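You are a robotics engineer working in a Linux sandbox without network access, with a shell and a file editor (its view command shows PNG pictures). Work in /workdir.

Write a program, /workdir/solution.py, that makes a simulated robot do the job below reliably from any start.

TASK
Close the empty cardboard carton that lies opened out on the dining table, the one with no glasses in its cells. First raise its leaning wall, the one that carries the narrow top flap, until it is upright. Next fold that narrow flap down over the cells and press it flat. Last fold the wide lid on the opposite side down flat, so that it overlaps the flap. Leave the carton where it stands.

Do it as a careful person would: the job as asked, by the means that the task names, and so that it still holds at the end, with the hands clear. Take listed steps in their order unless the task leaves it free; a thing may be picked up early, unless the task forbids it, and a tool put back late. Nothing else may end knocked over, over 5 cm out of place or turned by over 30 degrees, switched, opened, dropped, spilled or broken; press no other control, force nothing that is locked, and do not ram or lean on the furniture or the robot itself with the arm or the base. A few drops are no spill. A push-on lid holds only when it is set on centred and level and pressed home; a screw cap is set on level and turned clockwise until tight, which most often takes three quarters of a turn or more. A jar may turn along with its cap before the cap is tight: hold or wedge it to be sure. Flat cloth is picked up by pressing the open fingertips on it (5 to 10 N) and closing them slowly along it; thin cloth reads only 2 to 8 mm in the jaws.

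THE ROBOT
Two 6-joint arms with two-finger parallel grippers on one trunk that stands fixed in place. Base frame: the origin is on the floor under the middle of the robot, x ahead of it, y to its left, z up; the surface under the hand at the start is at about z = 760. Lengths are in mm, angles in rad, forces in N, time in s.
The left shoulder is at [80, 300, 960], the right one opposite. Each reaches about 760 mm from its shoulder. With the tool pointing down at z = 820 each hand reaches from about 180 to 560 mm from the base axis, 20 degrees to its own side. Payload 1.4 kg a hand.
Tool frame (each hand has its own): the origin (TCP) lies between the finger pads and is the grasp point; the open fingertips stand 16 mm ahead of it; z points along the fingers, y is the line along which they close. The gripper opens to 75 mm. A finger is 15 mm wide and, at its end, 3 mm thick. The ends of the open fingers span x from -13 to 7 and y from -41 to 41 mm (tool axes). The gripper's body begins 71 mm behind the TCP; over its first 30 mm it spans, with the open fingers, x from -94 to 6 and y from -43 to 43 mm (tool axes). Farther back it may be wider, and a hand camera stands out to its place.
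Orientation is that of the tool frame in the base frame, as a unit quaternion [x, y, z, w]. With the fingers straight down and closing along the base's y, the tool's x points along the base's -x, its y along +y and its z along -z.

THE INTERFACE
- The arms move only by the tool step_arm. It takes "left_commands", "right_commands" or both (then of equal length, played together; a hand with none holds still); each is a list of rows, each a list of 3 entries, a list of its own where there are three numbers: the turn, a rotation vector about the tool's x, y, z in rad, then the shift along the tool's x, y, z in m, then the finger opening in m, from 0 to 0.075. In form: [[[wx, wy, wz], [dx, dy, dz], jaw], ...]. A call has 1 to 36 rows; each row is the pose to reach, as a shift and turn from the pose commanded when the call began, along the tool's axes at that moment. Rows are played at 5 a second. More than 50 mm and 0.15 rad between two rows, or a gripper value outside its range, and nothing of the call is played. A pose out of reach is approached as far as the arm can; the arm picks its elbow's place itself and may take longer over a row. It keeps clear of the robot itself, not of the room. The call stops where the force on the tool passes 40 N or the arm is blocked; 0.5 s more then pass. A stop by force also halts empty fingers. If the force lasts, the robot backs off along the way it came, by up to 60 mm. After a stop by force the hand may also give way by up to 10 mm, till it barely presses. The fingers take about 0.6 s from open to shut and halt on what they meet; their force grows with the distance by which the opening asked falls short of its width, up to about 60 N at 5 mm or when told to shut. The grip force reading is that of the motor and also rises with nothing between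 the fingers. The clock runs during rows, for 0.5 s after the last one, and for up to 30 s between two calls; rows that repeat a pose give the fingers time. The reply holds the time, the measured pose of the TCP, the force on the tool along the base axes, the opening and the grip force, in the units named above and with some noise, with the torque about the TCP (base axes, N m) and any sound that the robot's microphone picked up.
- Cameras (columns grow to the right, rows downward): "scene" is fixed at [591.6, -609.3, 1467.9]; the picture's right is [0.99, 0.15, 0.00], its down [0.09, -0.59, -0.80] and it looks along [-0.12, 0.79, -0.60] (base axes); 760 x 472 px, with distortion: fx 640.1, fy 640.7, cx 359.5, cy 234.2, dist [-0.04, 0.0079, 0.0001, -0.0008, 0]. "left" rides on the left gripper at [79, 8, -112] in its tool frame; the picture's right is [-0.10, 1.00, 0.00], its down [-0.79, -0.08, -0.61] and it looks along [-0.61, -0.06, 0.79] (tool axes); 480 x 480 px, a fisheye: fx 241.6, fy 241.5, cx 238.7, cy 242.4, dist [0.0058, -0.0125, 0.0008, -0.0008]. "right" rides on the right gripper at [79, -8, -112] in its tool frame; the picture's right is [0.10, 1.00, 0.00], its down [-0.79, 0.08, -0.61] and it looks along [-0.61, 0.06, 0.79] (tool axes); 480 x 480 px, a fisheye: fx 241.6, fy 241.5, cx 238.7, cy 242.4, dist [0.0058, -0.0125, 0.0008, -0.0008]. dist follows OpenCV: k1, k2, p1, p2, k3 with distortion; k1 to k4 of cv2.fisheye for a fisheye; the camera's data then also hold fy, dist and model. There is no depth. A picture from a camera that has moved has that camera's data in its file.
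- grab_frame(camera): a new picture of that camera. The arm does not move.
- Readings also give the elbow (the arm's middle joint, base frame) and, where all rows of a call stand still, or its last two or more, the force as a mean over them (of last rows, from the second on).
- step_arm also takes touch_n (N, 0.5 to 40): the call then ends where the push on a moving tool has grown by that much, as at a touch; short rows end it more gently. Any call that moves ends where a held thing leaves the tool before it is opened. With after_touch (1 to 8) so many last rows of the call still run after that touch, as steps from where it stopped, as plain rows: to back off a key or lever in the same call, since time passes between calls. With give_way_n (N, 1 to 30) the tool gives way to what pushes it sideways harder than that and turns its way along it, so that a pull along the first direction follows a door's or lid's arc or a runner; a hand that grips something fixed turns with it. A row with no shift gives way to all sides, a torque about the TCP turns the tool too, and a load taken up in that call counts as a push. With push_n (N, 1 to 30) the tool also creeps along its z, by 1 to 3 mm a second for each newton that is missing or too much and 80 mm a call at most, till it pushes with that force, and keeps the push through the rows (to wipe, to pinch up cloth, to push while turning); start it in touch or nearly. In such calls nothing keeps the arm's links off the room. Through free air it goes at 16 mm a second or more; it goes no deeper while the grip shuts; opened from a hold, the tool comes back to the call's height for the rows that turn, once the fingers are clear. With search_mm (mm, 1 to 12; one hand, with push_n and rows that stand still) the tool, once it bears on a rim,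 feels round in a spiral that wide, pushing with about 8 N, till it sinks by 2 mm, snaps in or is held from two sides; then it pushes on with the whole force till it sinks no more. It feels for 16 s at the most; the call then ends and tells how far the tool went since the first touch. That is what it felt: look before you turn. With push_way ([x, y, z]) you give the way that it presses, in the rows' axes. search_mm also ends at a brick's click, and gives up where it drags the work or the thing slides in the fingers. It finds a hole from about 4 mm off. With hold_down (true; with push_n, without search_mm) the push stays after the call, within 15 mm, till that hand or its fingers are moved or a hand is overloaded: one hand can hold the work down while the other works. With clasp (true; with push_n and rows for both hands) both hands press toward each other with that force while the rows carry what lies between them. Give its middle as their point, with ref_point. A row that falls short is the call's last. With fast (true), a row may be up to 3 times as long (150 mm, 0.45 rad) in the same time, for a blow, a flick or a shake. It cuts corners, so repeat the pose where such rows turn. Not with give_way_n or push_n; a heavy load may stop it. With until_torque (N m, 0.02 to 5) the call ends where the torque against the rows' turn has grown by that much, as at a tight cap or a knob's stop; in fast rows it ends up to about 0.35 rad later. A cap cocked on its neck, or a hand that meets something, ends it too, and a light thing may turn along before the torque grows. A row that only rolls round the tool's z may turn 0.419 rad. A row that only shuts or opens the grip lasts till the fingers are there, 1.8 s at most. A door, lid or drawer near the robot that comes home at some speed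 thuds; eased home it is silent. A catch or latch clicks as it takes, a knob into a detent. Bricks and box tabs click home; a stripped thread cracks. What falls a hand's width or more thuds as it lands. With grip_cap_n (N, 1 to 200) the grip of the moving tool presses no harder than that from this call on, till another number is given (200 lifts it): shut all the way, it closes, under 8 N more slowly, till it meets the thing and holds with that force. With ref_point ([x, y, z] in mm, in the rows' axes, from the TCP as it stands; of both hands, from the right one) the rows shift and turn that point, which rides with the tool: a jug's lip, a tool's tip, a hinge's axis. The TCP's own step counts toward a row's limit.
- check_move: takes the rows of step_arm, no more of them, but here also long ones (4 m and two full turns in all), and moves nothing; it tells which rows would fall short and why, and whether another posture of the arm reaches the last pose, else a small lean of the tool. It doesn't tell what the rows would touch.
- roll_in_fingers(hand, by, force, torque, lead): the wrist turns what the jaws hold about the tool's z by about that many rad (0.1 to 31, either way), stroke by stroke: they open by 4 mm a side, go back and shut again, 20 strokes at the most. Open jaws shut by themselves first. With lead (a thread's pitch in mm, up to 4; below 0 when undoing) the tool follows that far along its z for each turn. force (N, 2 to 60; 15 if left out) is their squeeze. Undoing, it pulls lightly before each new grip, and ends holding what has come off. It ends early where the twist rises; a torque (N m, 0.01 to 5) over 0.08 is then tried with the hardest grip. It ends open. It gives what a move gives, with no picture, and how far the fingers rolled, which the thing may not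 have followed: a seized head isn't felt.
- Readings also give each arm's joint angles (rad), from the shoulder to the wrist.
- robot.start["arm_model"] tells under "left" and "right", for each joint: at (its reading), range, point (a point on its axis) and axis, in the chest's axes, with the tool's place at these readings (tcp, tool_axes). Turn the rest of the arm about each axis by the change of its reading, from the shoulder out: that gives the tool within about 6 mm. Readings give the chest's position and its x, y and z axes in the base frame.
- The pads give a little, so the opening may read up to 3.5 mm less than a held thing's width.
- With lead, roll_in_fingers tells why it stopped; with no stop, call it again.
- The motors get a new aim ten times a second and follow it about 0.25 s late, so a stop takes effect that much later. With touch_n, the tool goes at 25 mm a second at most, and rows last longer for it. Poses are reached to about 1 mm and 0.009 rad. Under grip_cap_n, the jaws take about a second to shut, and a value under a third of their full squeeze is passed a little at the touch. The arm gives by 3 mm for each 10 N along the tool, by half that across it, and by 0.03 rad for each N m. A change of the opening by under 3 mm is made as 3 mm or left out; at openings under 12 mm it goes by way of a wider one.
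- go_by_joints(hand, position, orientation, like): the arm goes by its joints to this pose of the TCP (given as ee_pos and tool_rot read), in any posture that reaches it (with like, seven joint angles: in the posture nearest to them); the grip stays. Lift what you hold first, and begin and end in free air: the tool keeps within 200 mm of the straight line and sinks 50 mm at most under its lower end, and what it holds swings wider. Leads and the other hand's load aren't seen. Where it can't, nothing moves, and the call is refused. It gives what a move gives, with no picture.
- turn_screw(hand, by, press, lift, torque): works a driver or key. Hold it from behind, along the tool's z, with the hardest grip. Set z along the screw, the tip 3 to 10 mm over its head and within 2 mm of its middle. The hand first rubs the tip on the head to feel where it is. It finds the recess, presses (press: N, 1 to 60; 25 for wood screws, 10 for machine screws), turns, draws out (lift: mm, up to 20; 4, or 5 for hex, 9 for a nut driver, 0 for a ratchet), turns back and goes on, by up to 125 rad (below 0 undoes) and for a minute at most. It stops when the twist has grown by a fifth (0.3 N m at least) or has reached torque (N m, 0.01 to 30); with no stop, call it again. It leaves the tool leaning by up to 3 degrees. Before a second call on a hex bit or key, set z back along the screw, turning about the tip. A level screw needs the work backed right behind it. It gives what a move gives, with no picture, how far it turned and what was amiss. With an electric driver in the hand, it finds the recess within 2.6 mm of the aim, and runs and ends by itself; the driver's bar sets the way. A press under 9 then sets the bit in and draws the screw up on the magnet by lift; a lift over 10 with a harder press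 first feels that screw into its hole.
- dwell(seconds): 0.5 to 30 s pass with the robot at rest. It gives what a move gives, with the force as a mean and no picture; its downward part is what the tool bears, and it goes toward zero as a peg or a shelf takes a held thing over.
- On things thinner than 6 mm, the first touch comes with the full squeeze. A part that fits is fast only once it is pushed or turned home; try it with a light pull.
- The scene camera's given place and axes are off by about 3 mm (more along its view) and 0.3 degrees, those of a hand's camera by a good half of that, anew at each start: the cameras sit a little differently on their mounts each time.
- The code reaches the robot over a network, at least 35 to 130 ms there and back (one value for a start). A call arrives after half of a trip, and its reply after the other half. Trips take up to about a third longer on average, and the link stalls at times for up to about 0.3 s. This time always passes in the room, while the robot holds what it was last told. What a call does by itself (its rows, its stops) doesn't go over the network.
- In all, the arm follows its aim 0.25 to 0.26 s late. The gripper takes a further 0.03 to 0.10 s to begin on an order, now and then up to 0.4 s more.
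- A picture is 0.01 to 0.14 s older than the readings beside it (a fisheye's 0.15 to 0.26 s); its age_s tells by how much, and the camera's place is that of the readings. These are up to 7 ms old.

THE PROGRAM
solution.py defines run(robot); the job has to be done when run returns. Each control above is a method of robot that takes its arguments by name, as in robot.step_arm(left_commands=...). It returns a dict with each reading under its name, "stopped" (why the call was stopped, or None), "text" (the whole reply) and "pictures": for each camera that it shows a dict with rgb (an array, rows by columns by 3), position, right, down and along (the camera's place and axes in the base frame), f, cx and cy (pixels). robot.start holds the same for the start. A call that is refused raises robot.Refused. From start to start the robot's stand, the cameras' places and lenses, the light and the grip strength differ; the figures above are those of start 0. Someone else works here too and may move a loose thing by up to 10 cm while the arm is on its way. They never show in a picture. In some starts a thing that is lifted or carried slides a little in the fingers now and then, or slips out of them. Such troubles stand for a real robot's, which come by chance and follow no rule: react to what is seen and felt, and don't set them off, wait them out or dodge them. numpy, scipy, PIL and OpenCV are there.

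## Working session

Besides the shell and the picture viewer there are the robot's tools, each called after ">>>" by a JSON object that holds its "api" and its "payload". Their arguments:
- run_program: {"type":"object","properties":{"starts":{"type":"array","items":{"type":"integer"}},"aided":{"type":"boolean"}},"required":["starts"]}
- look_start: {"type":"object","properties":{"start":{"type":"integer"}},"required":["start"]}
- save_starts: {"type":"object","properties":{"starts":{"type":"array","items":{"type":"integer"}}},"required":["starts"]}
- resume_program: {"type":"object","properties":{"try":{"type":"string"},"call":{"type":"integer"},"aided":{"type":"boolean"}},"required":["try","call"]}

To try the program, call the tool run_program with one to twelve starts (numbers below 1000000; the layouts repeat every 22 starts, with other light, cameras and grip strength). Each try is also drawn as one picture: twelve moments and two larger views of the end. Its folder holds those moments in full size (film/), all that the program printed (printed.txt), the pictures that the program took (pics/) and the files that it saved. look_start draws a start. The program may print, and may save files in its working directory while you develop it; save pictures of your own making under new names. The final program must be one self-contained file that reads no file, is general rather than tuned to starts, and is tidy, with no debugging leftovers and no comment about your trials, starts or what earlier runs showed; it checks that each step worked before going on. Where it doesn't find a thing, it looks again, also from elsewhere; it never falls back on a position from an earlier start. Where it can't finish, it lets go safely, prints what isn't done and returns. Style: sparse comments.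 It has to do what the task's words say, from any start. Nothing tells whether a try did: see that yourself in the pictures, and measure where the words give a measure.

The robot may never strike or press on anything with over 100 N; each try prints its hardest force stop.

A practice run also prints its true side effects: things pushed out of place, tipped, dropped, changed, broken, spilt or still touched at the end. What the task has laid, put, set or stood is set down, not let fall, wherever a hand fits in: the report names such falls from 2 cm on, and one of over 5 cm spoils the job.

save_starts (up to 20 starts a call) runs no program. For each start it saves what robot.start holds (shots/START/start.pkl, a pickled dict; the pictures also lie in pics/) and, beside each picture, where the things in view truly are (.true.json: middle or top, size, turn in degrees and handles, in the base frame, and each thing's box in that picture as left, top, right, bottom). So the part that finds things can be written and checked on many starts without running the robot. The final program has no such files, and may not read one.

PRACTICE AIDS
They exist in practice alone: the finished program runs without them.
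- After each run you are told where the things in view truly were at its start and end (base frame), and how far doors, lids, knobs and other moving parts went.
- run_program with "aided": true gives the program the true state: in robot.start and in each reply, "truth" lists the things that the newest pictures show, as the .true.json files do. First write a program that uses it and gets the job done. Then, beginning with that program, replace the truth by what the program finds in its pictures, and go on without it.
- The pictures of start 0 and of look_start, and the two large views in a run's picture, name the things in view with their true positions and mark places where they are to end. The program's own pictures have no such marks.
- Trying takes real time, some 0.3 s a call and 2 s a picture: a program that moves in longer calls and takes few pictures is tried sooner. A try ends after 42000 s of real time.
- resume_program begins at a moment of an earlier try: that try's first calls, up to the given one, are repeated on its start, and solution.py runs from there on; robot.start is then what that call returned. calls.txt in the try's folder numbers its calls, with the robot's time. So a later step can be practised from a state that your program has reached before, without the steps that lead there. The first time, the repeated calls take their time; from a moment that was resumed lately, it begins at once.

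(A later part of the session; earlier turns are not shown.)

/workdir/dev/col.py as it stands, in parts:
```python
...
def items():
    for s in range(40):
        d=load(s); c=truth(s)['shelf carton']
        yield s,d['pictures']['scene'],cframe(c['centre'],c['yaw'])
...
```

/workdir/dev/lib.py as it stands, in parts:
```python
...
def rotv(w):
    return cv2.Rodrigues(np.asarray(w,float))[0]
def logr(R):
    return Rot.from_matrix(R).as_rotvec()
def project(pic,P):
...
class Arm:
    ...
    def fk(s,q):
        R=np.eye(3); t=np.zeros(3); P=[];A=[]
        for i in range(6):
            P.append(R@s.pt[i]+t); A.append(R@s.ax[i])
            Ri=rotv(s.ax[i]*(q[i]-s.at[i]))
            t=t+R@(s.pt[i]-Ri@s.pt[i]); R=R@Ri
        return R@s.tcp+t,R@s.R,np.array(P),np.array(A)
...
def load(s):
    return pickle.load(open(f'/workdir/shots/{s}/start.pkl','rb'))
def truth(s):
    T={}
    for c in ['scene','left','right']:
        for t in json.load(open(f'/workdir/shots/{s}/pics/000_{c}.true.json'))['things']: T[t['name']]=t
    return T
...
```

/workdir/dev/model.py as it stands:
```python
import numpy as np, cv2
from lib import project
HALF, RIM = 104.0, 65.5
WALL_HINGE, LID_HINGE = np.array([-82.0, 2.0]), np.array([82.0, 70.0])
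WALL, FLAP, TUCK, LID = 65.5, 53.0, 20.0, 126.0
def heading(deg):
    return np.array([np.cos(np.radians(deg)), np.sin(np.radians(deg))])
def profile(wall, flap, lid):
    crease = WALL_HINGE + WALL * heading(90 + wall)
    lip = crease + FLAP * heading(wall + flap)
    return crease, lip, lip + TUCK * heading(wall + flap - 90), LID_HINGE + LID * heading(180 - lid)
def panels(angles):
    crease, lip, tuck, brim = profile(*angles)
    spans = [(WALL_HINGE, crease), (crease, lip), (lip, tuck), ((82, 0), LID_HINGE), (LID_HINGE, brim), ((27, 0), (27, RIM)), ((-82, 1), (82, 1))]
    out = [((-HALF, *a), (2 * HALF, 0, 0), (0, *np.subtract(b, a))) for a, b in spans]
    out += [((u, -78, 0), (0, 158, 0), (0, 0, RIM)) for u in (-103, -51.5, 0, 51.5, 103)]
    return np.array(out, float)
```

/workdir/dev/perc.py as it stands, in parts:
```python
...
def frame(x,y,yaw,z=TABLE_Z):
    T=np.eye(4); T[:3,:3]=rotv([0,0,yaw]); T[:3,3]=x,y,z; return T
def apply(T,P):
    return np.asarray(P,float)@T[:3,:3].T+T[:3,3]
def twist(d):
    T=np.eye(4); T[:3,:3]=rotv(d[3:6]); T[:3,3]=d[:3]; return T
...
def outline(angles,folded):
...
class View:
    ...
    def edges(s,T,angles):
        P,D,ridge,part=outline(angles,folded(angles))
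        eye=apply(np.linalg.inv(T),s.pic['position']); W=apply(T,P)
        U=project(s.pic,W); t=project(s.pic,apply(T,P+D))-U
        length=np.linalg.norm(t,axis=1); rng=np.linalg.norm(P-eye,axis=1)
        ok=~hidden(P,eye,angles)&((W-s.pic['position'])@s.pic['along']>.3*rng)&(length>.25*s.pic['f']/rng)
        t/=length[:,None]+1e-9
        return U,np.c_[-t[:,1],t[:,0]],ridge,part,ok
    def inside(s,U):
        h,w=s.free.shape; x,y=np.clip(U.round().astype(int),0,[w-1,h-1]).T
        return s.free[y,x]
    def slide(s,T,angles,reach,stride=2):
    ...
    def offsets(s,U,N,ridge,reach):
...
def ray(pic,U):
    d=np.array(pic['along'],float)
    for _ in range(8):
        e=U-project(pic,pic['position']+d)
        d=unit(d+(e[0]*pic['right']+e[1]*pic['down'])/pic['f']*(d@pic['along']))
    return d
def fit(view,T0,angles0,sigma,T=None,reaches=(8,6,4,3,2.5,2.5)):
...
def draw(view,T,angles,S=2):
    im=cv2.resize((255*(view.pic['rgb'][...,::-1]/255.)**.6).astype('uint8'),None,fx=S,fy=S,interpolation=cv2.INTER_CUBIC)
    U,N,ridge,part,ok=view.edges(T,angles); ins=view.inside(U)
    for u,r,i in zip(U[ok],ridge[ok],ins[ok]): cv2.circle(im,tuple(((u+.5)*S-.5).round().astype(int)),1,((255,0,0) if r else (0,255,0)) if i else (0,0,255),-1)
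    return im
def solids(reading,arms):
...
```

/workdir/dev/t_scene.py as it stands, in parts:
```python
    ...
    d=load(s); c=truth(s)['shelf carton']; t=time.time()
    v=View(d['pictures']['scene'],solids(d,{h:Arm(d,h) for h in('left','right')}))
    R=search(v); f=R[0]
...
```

>>> {"api": "run_program", "payload": {"starts": [1,2,6], "aided": true}}

```text
start 1: the program ran to its end; ended at 32 s after 36 calls; force stops 0; side effects: none; picture: runs/008_start1/film.png
truly, at the start (base frame, mm): shelf carton front wall middle [449.0, 18.0, 785.0], turned to 45.2 degrees (shut 0.0, open 90.0); shelf carton top flap middle [419.0, 47.0, 827.0], turned to 90.0 degrees (shut 0.0, open 100.0); shelf carton lid middle [589.0, -122.0, 892.0], turned to 100.0 degrees (shut 0.0, open 100.0); round tray middle [516.0, -417.0, 772.0], turned -135.0 degrees; shelf carton slotted tuck middle [411.0, 56.0, 853.0], turned to 0.0 degrees (shut 0.0, open 80.0); shelf carton back wall middle [581.0, -114.0, 796.0], turned to 0.0 degrees (shut 0.0, open 90.0); shelf carton middle [523.0, -57.0, 793.0], turned -135.0 degrees; coaster middle [672.0, -601.0, 763.0], turned -135.0 degrees; index card middle [778.0, -495.0, 760.0], turned -131.0 degrees
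truly, at the end (base frame, mm): shelf carton front wall middle [449.0, 18.0, 785.0], turned to 45.2 degrees (shut 0.0, open 90.0); shelf carton top flap middle [419.0, 47.0, 827.0], turned to 90.0 degrees (shut 0.0, open 100.0); shelf carton lid middle [589.0, -122.0, 892.0], turned to 100.0 degrees (shut 0.0, open 100.0); shelf carton slotted tuck middle [411.0, 56.0, 853.0], turned to 0.0 degrees (shut 0.0, open 80.0); shelf carton middle [523.0, -57.0, 793.0], turned -135.0 degrees; shelf carton back wall middle [581.0, -114.0, 796.0], turned to 0.0 degrees (shut 0.0, open 90.0); round tray middle [516.0, -417.0, 772.0], turned -135.0 degrees
truly, parts that move: shelf carton front wall turns from 0 (shut) to 90 (open) degrees: 45.2 at the start, 45.2 to 45.2 on the way, 45.2 at the end; shelf carton top flap turns from 0 (shut) to 100 (open) degrees: 90 at the start, 90 to 90 on the way, 90 at the end; shelf carton lid turns from 0 (shut) to 100 (open) degrees: 100 at the start, 100 to 100 on the way, 100 at the end; shelf carton slotted tuck turns from 0 (shut) to 80 (open) degrees: 0 at the start, 0 to 0 on the way, 0 at the end; shelf carton back wall turns from 0 (shut) to 90 (open) degrees: 0 at the start, 0 to 0 on the way, 0 at the end

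start 2: the program ran to its end; ended at 34 s after 36 calls; force stops 0; side effects: none; picture: runs/008_start2/film.png
truly, at the start (base frame, mm): shelf carton front wall middle [484.0, 53.0, 785.0], turned to 45.2 degrees (shut 0.0, open 90.0); shelf carton top flap middle [455.0, 83.0, 827.0], turned to 90.0 degrees (shut 0.0, open 100.0); shelf carton lid middle [624.0, -87.0, 892.0], turned to 100.0 degrees (shut 0.0, open 100.0); round tray middle [552.0, -382.0, 772.0], turned -135.0 degrees; shelf carton slotted tuck middle [446.0, 91.0, 853.0], turned to 0.0 degrees (shut 0.0, open 80.0); shelf carton back wall middle [616.0, -79.0, 796.0], turned to 0.0 degrees (shut 0.0, open 90.0); shelf carton middle [559.0, -21.0, 793.0], turned -135.0 degrees; coaster middle [707.0, -566.0, 763.0], turned -135.0 degrees
truly, at the end (base frame, mm): shelf carton front wall middle [484.0, 53.0, 785.0], turned to 45.2 degrees (shut 0.0, open 90.0); shelf carton top flap middle [455.0, 83.0, 827.0], turned to 90.0 degrees (shut 0.0, open 100.0); shelf carton lid middle [624.0, -87.0, 892.0], turned to 100.0 degrees (shut 0.0, open 100.0); shelf carton slotted tuck middle [446.0, 91.0, 853.0], turned to 0.0 degrees (shut 0.0, open 80.0); shelf carton middle [559.0, -21.0, 793.0], turned -135.0 degrees; shelf carton back wall middle [616.0, -79.0, 796.0], turned to 0.0 degrees (shut 0.0, open 90.0); round tray middle [552.0, -382.0, 772.0], turned -135.0 degrees
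truly, parts that move: shelf carton front wall turns from 0 (shut) to 90 (open) degrees: 45.2 at the start, 45.2 to 45.2 on the way, 45.2 at the end; shelf carton top flap turns from 0 (shut) to 100 (open) degrees: 90 at the start, 90 to 90 on the way, 90 at the end; shelf carton lid turns from 0 (shut) to 100 (open) degrees: 100 at the start, 100 to 100 on the way, 100 at the end; shelf carton slotted tuck turns from 0 (shut) to 80 (open) degrees: 0 at the start, 0 to 0 on the way, 0 at the end; shelf carton back wall turns from 0 (shut) to 90 (open) degrees: 0 at the start, 0 to 0 on the way, 0 at the end

start 6: the program ran to its end; ended at 35 s after 36 calls; force stops 0; side effects: none; picture: runs/008_start6/film.png
truly, at the start (base frame, mm): shelf carton front wall middle [520.0, 88.0, 785.0], turned to 45.2 degrees (shut 0.0, open 90.0); shelf carton top flap middle [490.0, 118.0, 827.0], turned to 90.0 degrees (shut 0.0, open 100.0); shelf carton lid middle [659.0, -51.0, 892.0], turned to 100.0 degrees (shut 0.0, open 100.0); shelf carton slotted tuck middle [482.0, 126.0, 853.0], turned to 0.0 degrees (shut 0.0, open 80.0); round tray middle [587.0, -346.0, 772.0], turned -135.0 degrees; shelf carton middle [594.0, 14.0, 793.0], turned -135.0 degrees; shelf carton back wall middle [652.0, -43.0, 796.0], turned to 0.0 degrees (shut 0.0, open 90.0); coaster middle [742.0, -530.0, 763.0], turned -135.0 degrees; coaster middle [665.0, -636.0, 763.0], turned -115.0 degrees
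truly, at the end (base frame, mm): shelf carton front wall middle [520.0, 88.0, 785.0], turned to 45.2 degrees (shut 0.0, open 90.0); shelf carton top flap middle [490.0, 118.0, 827.0], turned to 90.0 degrees (shut 0.0, open 100.0); shelf carton lid middle [659.0, -51.0, 892.0], turned to 100.0 degrees (shut 0.0, open 100.0); shelf carton slotted tuck middle [482.0, 126.0, 853.0], turned to 0.0 degrees (shut 0.0, open 80.0); shelf carton middle [594.0, 14.0, 793.0], turned -135.0 degrees; shelf carton back wall middle [652.0, -43.0, 796.0], turned to 0.0 degrees (shut 0.0, open 90.0); round tray middle [587.0, -346.0, 772.0], turned -135.0 degrees
truly, parts that move: shelf carton front wall turns from 0 (shut) to 90 (open) degrees: 45.2 at the start, 45.2 to 45.2 on the way, 45.2 at the end; shelf carton top flap turns from 0 (shut) to 100 (open) degrees: 90 at the start, 90 to 90 on the way, 90 at the end; shelf carton lid turns from 0 (shut) to 100 (open) degrees: 100 at the start, 100 to 100 on the way, 100 at the end; shelf carton slotted tuck turns from 0 (shut) to 80 (open) degrees: 0 at the start, 0 to 0 on the way, 0 at the end; shelf carton back wall turns from 0 (shut) to 90 (open) degrees: 0 at the start, 0 to 0 on the way, 0 at the end
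```

```bash
cd /workdir/dev; cat >> perc.py <<'EOF'
def track(view,T0,angles,sigma,reach=40):
    pic=view.pic; eye=pic['position']; out=[]
    U,_,_,_,ok=view.edges(T0,angles); ok&=view.inside(U)
    if ok.sum()<20: return None
    mid=np.median(U[ok],axis=0); a=ray(pic,mid)
    for spin in(-.035,0,.035):
        for depth in(-12,0,12):
            M=np.eye(4); M[:3,:3]=rotv(a*spin); M[:3,3]=eye-M[:3,:3]@eye+a*depth
            score,d=view.slide(M@T0,angles,reach)
            S=np.eye(4); S[:3,:3]=rotv(np.cross(a,ray(pic,mid+d))); S[:3,3]=eye-S[:3,:3]@eye
            out.append((score,S@M@T0))
    out.sort(key=lambda c:-c[0])
    fits=[fit(view,T0,angles,sigma,T) for _,T in out[:3]]
    return max((f for f in fits if f),key=lambda f:f['hits']*f['share'],default=None)
EOF
cat > t_hand.py <<'EOF'
from lib import *; from perc import *; import glob
np.set_printoptions(precision=1,suppress=True,linewidth=200)
res={}
for fn in sorted(glob.glob('cal_*.pkl')):
    st,V=pickle.load(open(fn,'rb')); T=st['truth']; T=T['things'] if isinstance(T,dict) else T
    c={t['name']:t for t in T}['shelf carton']['centre']; T0=frame(c[0],c[1],np.radians(-135))
    arms={h:Arm(st,h) for h in('left','right')}; ims=[]; res[fn]=[]
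    for hh in('left','right'):
      for h,r,pic,cmd in V:
        if h!=hh: continue
        v=View(pic,solids(r,arms)); f=track(v,T0,(45.2,90,100),[20,20,20,.05,.05,.05,.5,.5,.5])
        p=np.array(r[h+'_ee_pos']); e=apply(np.linalg.inv(f['T']),p)-apply(np.linalg.inv(T0),p)
        if fn=='cal_926.pkl': print(fn,h,'true-read at tcp',e,'rot',-np.degrees(f['x'][3:6]),'hits %.0f %.2f'%(f['hits'],f['share']),'sd',np.sqrt(np.diag(f['cov']))[:3],'lag',(p-cmd[0])@T0[:3,:3])
        res[fn].append((h,r,f,T0,cmd,pic['position']))
        ims.append(cv2.resize(draw(v,f['T'],f['angles'])[:800,80:880],(400,400),interpolation=cv2.INTER_AREA))
    if fn=='cal_926.pkl':
        ims=[ims[i] for i in(0,1,5,6,7,8,9,10,11,12,13,17,18,19,20,21)]
        cv2.imwrite('../v/z.png',np.vstack([np.hstack(ims[i:i+4]) for i in range(0,16,4)]))
pickle.dump(res,open('calres.pkl','wb'))
EOF
python3 t_hand.py
```

```text
cal_926.pkl left true-read at tcp [-2.5  6.1  3.9] rot [-0.4  1.7 -1.4] hits 106 0.76 sd [0.7 2.7 1.3] lag [-0.4 -2.9 -6.4]
cal_926.pkl left true-read at tcp [-1.5  5.1  3.3] rot [ 0.2  2.  -0.8] hits 128 0.78 sd [0.5 1.9 0.8] lag [-1.1 -1.   4.5]
cal_926.pkl left true-read at tcp [0.1 6.4 3.9] rot [-0.4  1.7 -1.4] hits 106 0.74 sd [0.7 2.8 1.4] lag [ 2.4 -0.3 -5.8]
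cal_926.pkl left true-read at tcp [1.9 5.4 1.8] rot [ 0.8  2.7 -0.9] hits 172 0.89 sd [0.7 2.6 1.4] lag [ 1.3  1.4 -1.8]
cal_926.pkl left true-read at tcp [-3.8  6.   4.4] rot [-0.3  1.5 -1.3] hits 116 0.78 sd [0.6 2.5 1.3] lag [-0.1 -2.4 -0. ]
cal_926.pkl left true-read at tcp [1.1 2.1 0.6] rot [-0.1  2.4 -1. ] hits 174 0.91 sd [0.6 1.8 0.9] lag [ 1.5  0.8 -2.1]
cal_926.pkl left true-read at tcp [1.8 2.9 0.3] rot [ 0.   2.7 -0.2] hits 194 0.90 sd [0.5 1.6 0.7] lag [-0.2  1.7  4.8]
cal_926.pkl left true-read at tcp [-2.   0.3  1.8] rot [-0.1  2.2  0.2] hits 183 0.85 sd [0.6 1.7 0.7] lag [-2.7  2.7  2.3]
cal_926.pkl left true-read at tcp [ 0.2  2.6 -0.6] rot [ 0.3  2.5 -0.3] hits 172 0.88 sd [0.6 2.3 0.9] lag [ 1.  -2.6 -4. ]
cal_926.pkl left true-read at tcp [-1.1  4.  -1.4] rot [ 0.6  2.7 -1. ] hits 146 0.89 sd [0.7 2.6 1.1] lag [ 0.6 -2.   2. ]
cal_926.pkl left true-read at tcp [1.4 6.1 4.6] rot [ 0.4  2.  -1.1] hits 163 0.88 sd [0.7 1.8 1. ] lag [-0.1 -0.3 -4. ]
cal_926.pkl left true-read at tcp [4.5 3.7 6.5] rot [ 0.8  2.4 -0.3] hits 191 0.90 sd [0.5 1.8 0.9] lag [-1.4  0.5 -1.8]
cal_926.pkl right true-read at tcp [ 6.4  3.7 -4.4] rot [-0.9 -4.2 -1.2] hits 122 0.95 sd [1.2 1.  1.2] lag [ 1.1  0.3 -4.6]
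cal_926.pkl right true-read at tcp [ 5.7  3.4 -3.7] rot [-1.7 -4.4 -0.8] hits 135 0.92 sd [1.  0.7 0.9] lag [-1.5  0.3  3.9]
cal_926.pkl right true-read at tcp [ 6.4  6.6 -3.4] rot [-2.1 -4.1 -0.6] hits 118 0.96 sd [1.1 1.1 1.3] lag [ 2.3  0.6 -6.7]
cal_926.pkl right true-read at tcp [ 5.6 -1.  -3. ] rot [-0.8 -3.9 -1.1] hits 118 0.95 sd [2.  1.6 1.8] lag [-2.4  1.3 -2.2]
cal_926.pkl right true-read at tcp [ 6.2  7.3 -3.1] rot [-2.1 -4.1 -0.3] hits 119 0.96 sd [1.3 1.1 1.3] lag [ 4.2 -0.4  0.8]
cal_926.pkl right true-read at tcp [ 4.5  3.3 -8.2] rot [-2.2 -4.4 -0.5] hits 153 0.92 sd [1.  0.6 0.6] lag [-2.8  2.1  4.9]
cal_926.pkl right true-read at tcp [  3.3   3.8 -10.2] rot [-2.9 -4.4 -0.2] hits 150 0.92 sd [1.1 0.7 0.6] lag [-0.9  0.5 -3.3]
cal_926.pkl right true-read at tcp [-0.3 -1.2 -4.5] rot [-3.4 -3.6 -0.4] hits 212 0.97 sd [1.3 0.7 0.8] lag [ 1.1 -1.2  0.2]
cal_926.pkl right true-read at tcp [-2.  -0.9 -2.8] rot [-3.7 -3.6 -0.3] hits 202 0.98 sd [1.1 0.8 0.7] lag [ 0.9 -1.3  1.3]
cal_926.pkl right true-read at tcp [ 2.5  2.9 -7.5] rot [-2.3 -3.6 -1.2] hits 207 0.96 sd [0.9 0.5 0.7] lag [-0.   1.1 -2.6]
cal_926.pkl right true-read at tcp [  5.    6.  -11.4] rot [-2.4 -4.6 -0.8] hits 178 0.90 sd [1.3 0.7 0.9] lag [-0.   1.1 -2.5]
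cal_926.pkl right true-read at tcp [ 6.4  0.8 -5.3] rot [-1.1 -3.9 -1.4] hits 148 0.93 sd [1.1 0.7 0.9] lag [ 0.5 -1.   0.2]
```

View /workdir/v/z.png

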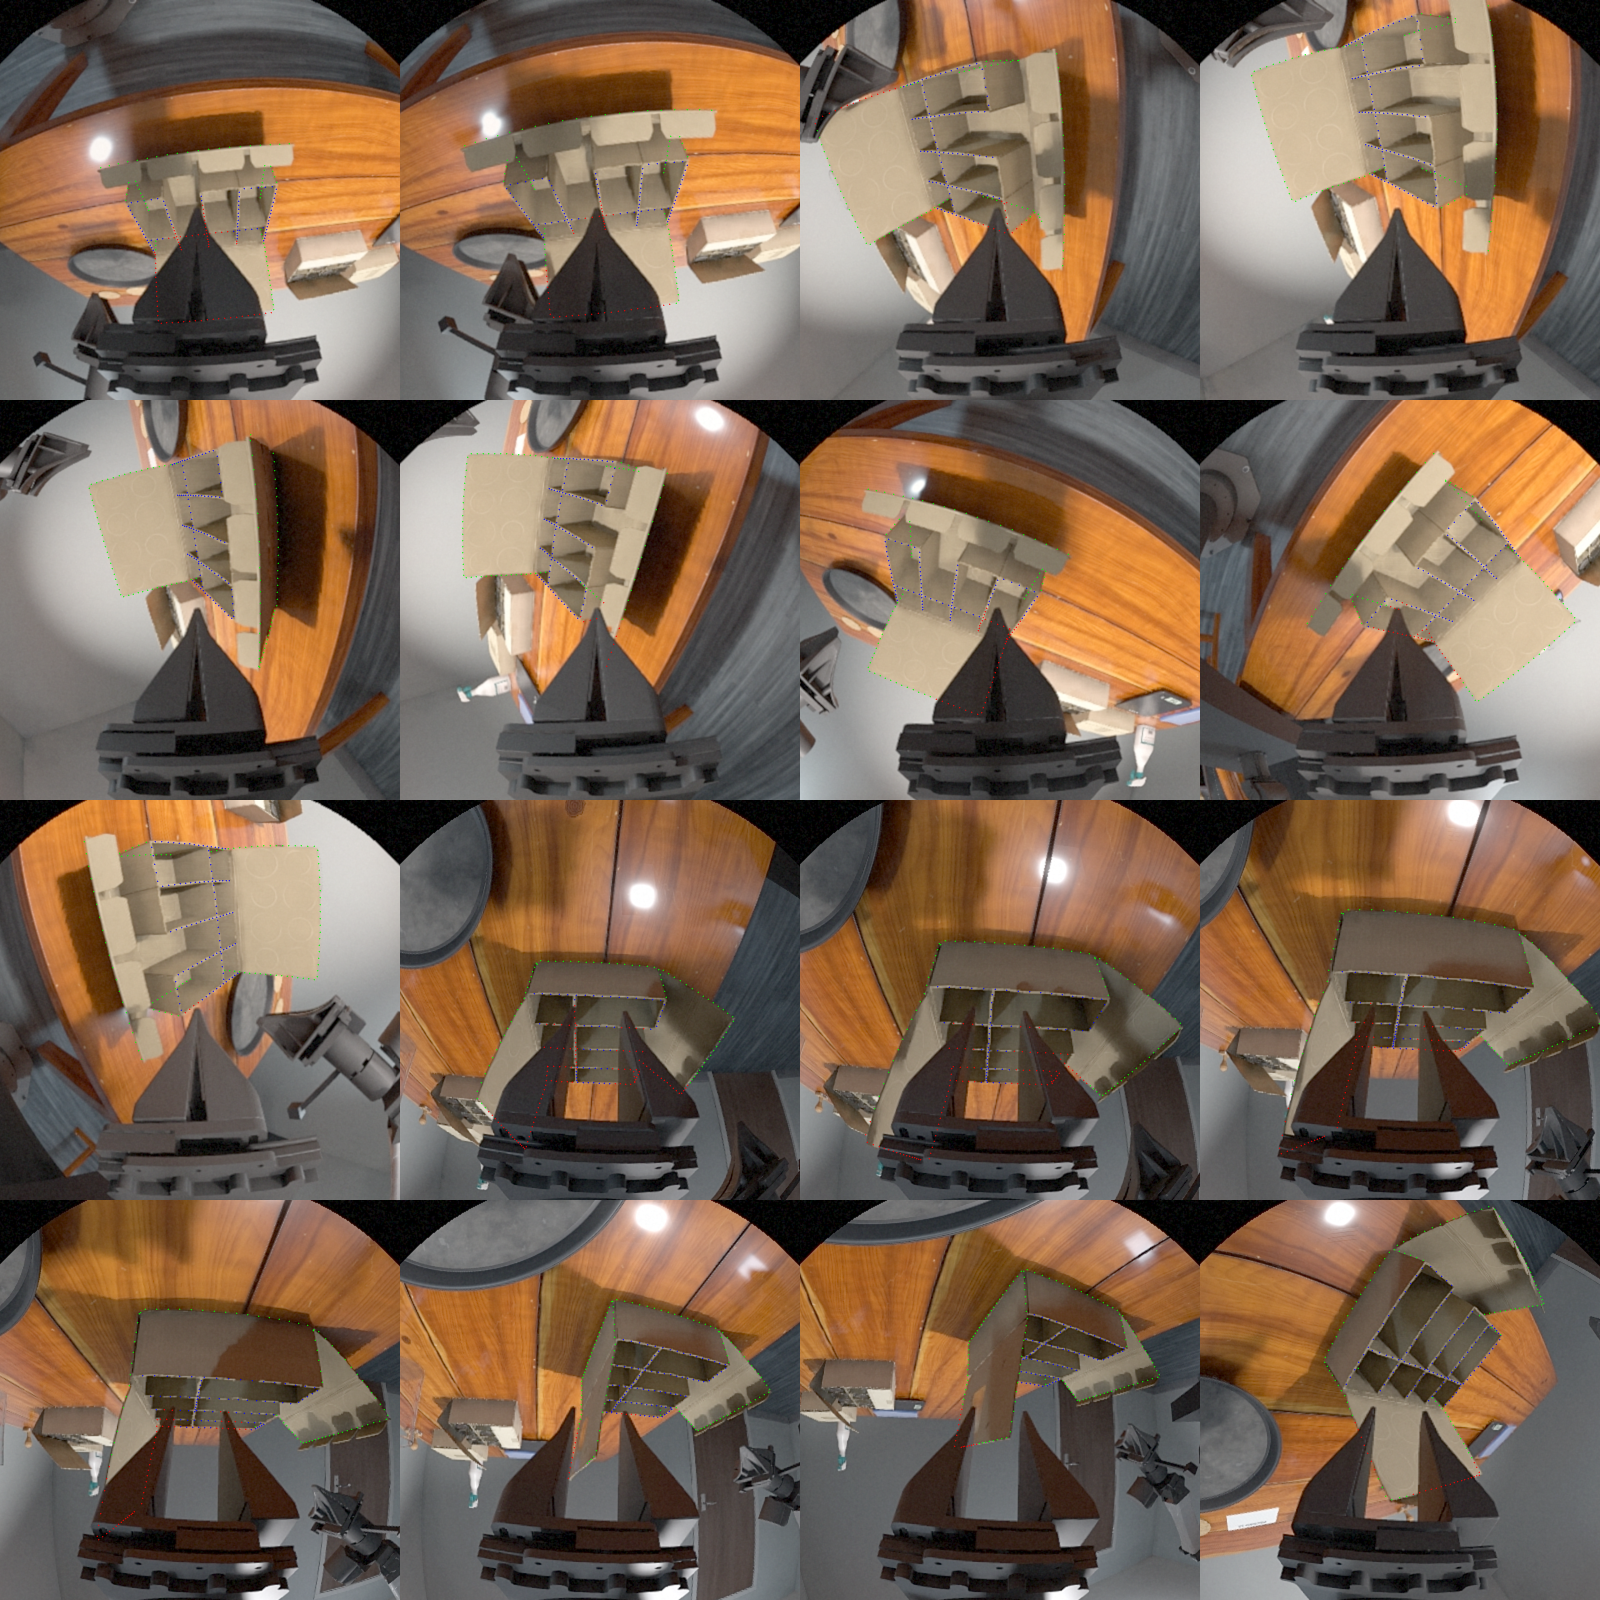

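```bash
cd /workdir/dev; cat > t_cal.py <<'EOF'
from lib import *; from perc import *
from scipy.optimize import least_squares
np.set_printoptions(precision=1,suppress=True,linewidth=200)
res=pickle.load(open('calres.pkl','rb'))
def M(p,R):
    T=np.eye(4); T[:3,:3]=R; T[:3,3]=p; return T
for fn,rows in res.items():
    st,_=pickle.load(open(fn,'rb'))
    for hh in('left','right'):
        arm=Arm(st,hh); D=[]; prev=arm.at
        for h,r,f,T0,cmd,eye in rows:
            if h!=hh: continue
            Tr=M(r[h+'_ee_pos'],Rot.from_quat(r[h+'_tool_rot']).as_matrix()); q=np.array(r[h+'_joint angles'])[[0,1,3,4,5,6]]
            D.append((q,Tr,T0@np.linalg.inv(f['T'])@Tr,np.tanh((q-prev)/.02))); prev=q
        def err(x,mode):
            E=[]
            for q,Tr,Tt,sg in D:
                P=M(*arm.fk(q+x[:6]+(x[12:18]*sg if mode>1 else 0))[:2])@np.linalg.inv(M(*arm.fk(q)[:2]))@Tr@twist(x[6:12])
                E.append(np.r_[Tt[:3,3]-P[:3,3],np.degrees(logr(Tt[:3,:3]@P[:3,:3].T))])
            return np.array(E)
        for mode in(1,2):
            s=least_squares(lambda x:np.r_[(err(x,mode)/[1.5,1.5,1.5,.4,.4,.4]).ravel(),x[:6]/.04,x[6:9]/2,x[9:12]/.004,x[12:]/.01],np.zeros(18),x_scale=[.01]*6+[1]*3+[.01]*9)
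            E=err(s.x,mode)
            print(fn,hh,mode,'dq',np.degrees(s.x[:6]),'mount',s.x[6:9],np.degrees(s.x[9:12]),'bl',np.degrees(s.x[12:]),'rms',E.std(0),'raw',np.abs(err(0*s.x,1)).max(0))
EOF
python3 t_cal.py
```

```text
cal_1000.pkl left 1 dq [ 0.8  0.4 -0.3  0.1  1.8 -0.8] mount [ 2.6 -0.1 -1.3] [0.  0.2 0. ] bl [0. 0. 0. 0. 0. 0.] rms [1.4 1.2 1.3 0.2 0.3 0.1] raw [2.4 5.6 3.7 2.5 0.9 1.1]
cal_1000.pkl left 2 dq [ 0.8  0.3 -0.3  0.1  1.8 -0.8] mount [ 1.9 -0.2 -0.9] [0.  0.2 0. ] bl [-0.2 -0.   0.  -0.1  0.   0.1] rms [1.1 1.  1.4 0.2 0.3 0.1] raw [2.4 5.6 3.7 2.5 0.9 1.1]
cal_1000.pkl right 1 dq [ 0.9  0.6 -1.   1.5  3.1  1.6] mount [-2.5 -1.4 -0.1] [-0.1 -0.1  0. ] bl [0. 0. 0. 0. 0. 0.] rms [1.5 1.7 1.  0.3 0.3 0.3] raw [3.2 3.8 3.9 3.1 2.2 2.8]
cal_1000.pkl right 2 dq [ 0.9  0.8 -1.3  1.6  3.1  1.6] mount [-2.  -1.4 -0.8] [-0.1 -0.1  0. ] bl [-0.2 -0.1 -0.  -0.1 -0.1 -0. ] rms [1.2 1.  0.8 0.3 0.3 0.3] raw [3.2 3.8 3.9 3.1 2.2 2.8]
cal_893.pkl left 1 dq [ 0.5  1.  -1.1  0.6  1.3 -1.5] mount [ 1.5 -0.2 -2.9] [0.  0.1 0. ] bl [0. 0. 0. 0. 0. 0.] rms [1.6 1.1 1.4 0.2 0.4 0.2] raw [4.9 3.3 3.2 2.1 1.  1.7]
cal_893.pkl left 2 dq [ 0.6  0.9 -1.   0.6  1.3 -1.5] mount [ 0.7 -0.2 -2.6] [0. 0. 0.] bl [-0.2 -0.   0.  -0.  -0.1  0.1] rms [1.4 0.8 1.5 0.2 0.4 0.1] raw [4.9 3.3 3.2 2.1 1.  1.7]
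cal_893.pkl right 1 dq [ 0.2  0.  -0.2  0.6  1.   4. ] mount [-3.4 -2.4 -1.8] [-0.1 -0.1  0.1] bl [0. 0. 0. 0. 0. 0.] rms [1.5 1.7 1.  0.4 0.4 0.3] raw [3.2 4.1 4.5 1.3 3.6 4.5]
cal_893.pkl right 2 dq [ 0.2  0.2 -0.4  0.6  1.   4. ] mount [-2.9 -2.3 -2.6] [-0.1 -0.1  0.1] bl [-0.2 -0.1  0.  -0.1 -0.1 -0.1] rms [1.3 1.3 1.  0.3 0.4 0.3] raw [3.2 4.1 4.5 1.3 3.6 4.5]
cal_926.pkl left 1 dq [ 1.1  0.5 -0.6 -0.6  1.8 -1.2] mount [-1.1  1.1 -2.1] [0. 0. 0.] bl [0. 0. 0. 0. 0. 0.] rms [1.2 1.3 1.1 0.2 0.5 0.2] raw [7.  5.8 6.5 1.9 2.4 1.4]
cal_926.pkl left 2 dq [ 1.1  0.4 -0.5 -0.6  1.7 -1.2] mount [-1.6  1.1 -1.9] [0. 0. 0.] bl [-0.2 -0.   0.   0.  -0.1 -0. ] rms [1.  0.9 1.1 0.2 0.5 0.2] raw [7.  5.8 6.5 1.9 2.4 1.4]
cal_926.pkl right 1 dq [-0.2  2.3 -3.   5.   0.9  0.4] mount [-2.  -2.7  2.4] [-0.3 -0.1  0. ] bl [0. 0. 0. 0. 0. 0.] rms [2.  2.8 2.1 0.3 0.5 0.4] raw [ 4.7  9.5 11.4  2.3  5.2  1.4]
cal_926.pkl right 2 dq [-0.2  2.6 -3.4  5.1  0.9  0.4] mount [-0.8 -2.3  1.3] [-0.2 -0.1  0. ] bl [-0.3 -0.2  0.1 -0.1 -0.1 -0.2] rms [1.7 2.2 1.7 0.3 0.5 0.3] raw [ 4.7  9.5 11.4  2.3  5.2  1.4]
```

```bash
cd /workdir/dev; cat > t_dims.py <<'EOF'
from lib import *; from perc import *; import glob
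np.set_printoptions(precision=1,suppress=True,linewidth=200)
res=pickle.load(open('calres.pkl','rb')); items=[]
for fn,rows in res.items():
    st,V=pickle.load(open(fn,'rb')); arms={h:Arm(st,h) for h in('left','right')}
    V=[v for hh in('left','right') for v in V if v[0]==hh]
    for (h,r,pic,cmd),row in zip(V,rows): items.append((View(pic,solids(r,arms)),row[2]['T']))
for s in range(0,40,2):
    d=load(s); c=truth(s)['shelf carton']['centre']; v=View(d['pictures']['scene'],solids(d,{h:Arm(d,h) for h in('left','right')}))
    items.append((v,track(v,frame(c[0],c[1],np.radians(-135)),(45.2,90,100),[10,10,10,.01,.01,.01,.1,.1,.1],16)['T']))
A=(45.2,90,100); P,D,ridge,part=outline(A,(0,0))
line=np.r_[0,np.cumsum((np.linalg.norm(np.cross(np.diff(P,axis=0),D[1:]),axis=1)>.01)|(np.abs(np.diff(D,axis=0)).sum(1)>.01)|(np.linalg.norm(np.diff(P,axis=0),axis=1)>12))]
acc=[]
for v,T in items:
    U,N,_,_,ok=v.edges(T,A); ok&=v.inside(U); off,st=v.offsets(U,N,ridge,4)
    J=np.stack([((project(v.pic,apply(T,P+e))-U)*N).sum(1) for e in np.eye(3)],1)
    acc.append(np.c_[line,off,st,J][ok])
acc=np.vstack(acc)
for l in range(line.max()+1):
    a=acc[acc[:,0]==l]
    if len(a)<10: continue
    w=a[:,2]/(1+(a[:,1]/2)**2); J=a[:,3:]
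    d=np.linalg.solve(J.T@(w[:,None]*J)+3*np.eye(3),J.T@(w*a[:,1]))
    print(P[line==l].mean(0),D[line==l][0],'ridge' if ridge[line==l][0] else '     ',len(a),'hit %.2f str %.2f'%((a[:,2]*(abs(a[:,1])<1.5)).mean(),a[:,2].mean()),'shift',d)
EOF
python3 t_dims.py
```

```text
[-103.     1.    65.5] [0. 1. 0.] ridge 1054 hit 0.99 str 0.99 shift [-0.2 -0.   0.5]
[-51.5   1.   65.5] [0. 1. 0.] ridge 1118 hit 0.95 str 0.95 shift [ 0.1 -0.  -0.3]
[ 0.   1.  65.5] [0. 1. 0.] ridge 1045 hit 0.95 str 0.96 shift [-0.1  0.  -0.4]
[51.5  1.  65.5] [0. 1. 0.] ridge 1188 hit 0.97 str 0.98 shift [ 0.  -0.   0.1]
[103.    1.   65.5] [0. 1. 0.] ridge 1352 hit 0.96 str 0.99 shift [0.3 0.  0. ]
[-0.  27.  65.5] [1. 0. 0.] ridge 1412 hit 0.88 str 0.94 shift [ 0.   0.1 -0.6]
[-77.  -77.5  65.5] [-1.  0.  0.] ridge 350 hit 0.86 str 0.99 shift [-0.  -0.5 -0. ]
[-104.   -79.    32.8] [ 0.  0. -1.]       258 hit 0.76 str 0.94 shift [0.5 0.4 0. ]
[-104.    2.    0.] [0. 1. 0.]       396 hit 0.43 str 0.63 shift [0.3 0.  0.6]
[-104.   83.   35.] [0. 0. 1.]       270 hit 0.87 str 1.00 shift [ 0.2 -0.8 -0. ]
[-104.    92.9  132. ] [0.  0.2 1. ]       861 hit 0.81 str 0.99 shift [ 0.8 -1.1  0.2]
[-104.  -126.3   46. ] [ 0.  -0.7  0.7]       522 hit 0.80 str 0.96 shift [0.5 0.7 0.7]
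[ 77.  -77.5  65.5] [1. 0. 0.] ridge 443 hit 0.78 str 0.94 shift [-0.  -0.6  0.8]
[104.  -79.   32.8] [ 0.  0. -1.]       463 hit 0.86 str 0.97 shift [-0.1  0.1 -0. ]
[104.   2.   0.] [0. 1. 0.]       1055 hit 0.82 str 0.85 shift [-0.3 -0.  -0. ]
[104.  83.  35.] [0. 0. 1.]       466 hit 0.71 str 0.92 shift [-0.1 -0.1  0. ]
[104.   92.9 132. ] [0.  0.2 1. ]       945 hit 0.94 str 0.99 shift [-0.1 -0.1  0. ]
[ 104.  -126.3   46. ] [ 0.  -0.7  0.7]       745 hit 0.92 str 0.99 shift [0.3 0.7 0.7]
[   0.  -166.1   85.5] [1. 0. 0.]       1721 hit 0.96 str 1.00 shift [ 0.  -0.1  0.1]
[  0.  103.9 194.1] [1. 0. 0.]       929 hit 0.96 str 1.00 shift [0.  0.1 0.1]
[ 0. 83.  0.] [1. 0. 0.]       448 hit 0.93 str 1.00 shift [ 0.   0.3 -0.1]
[  0. -83.   0.] [1. 0. 0.]       177 hit 0.63 str 0.92 shift [-0.   0.6  0.2]
```

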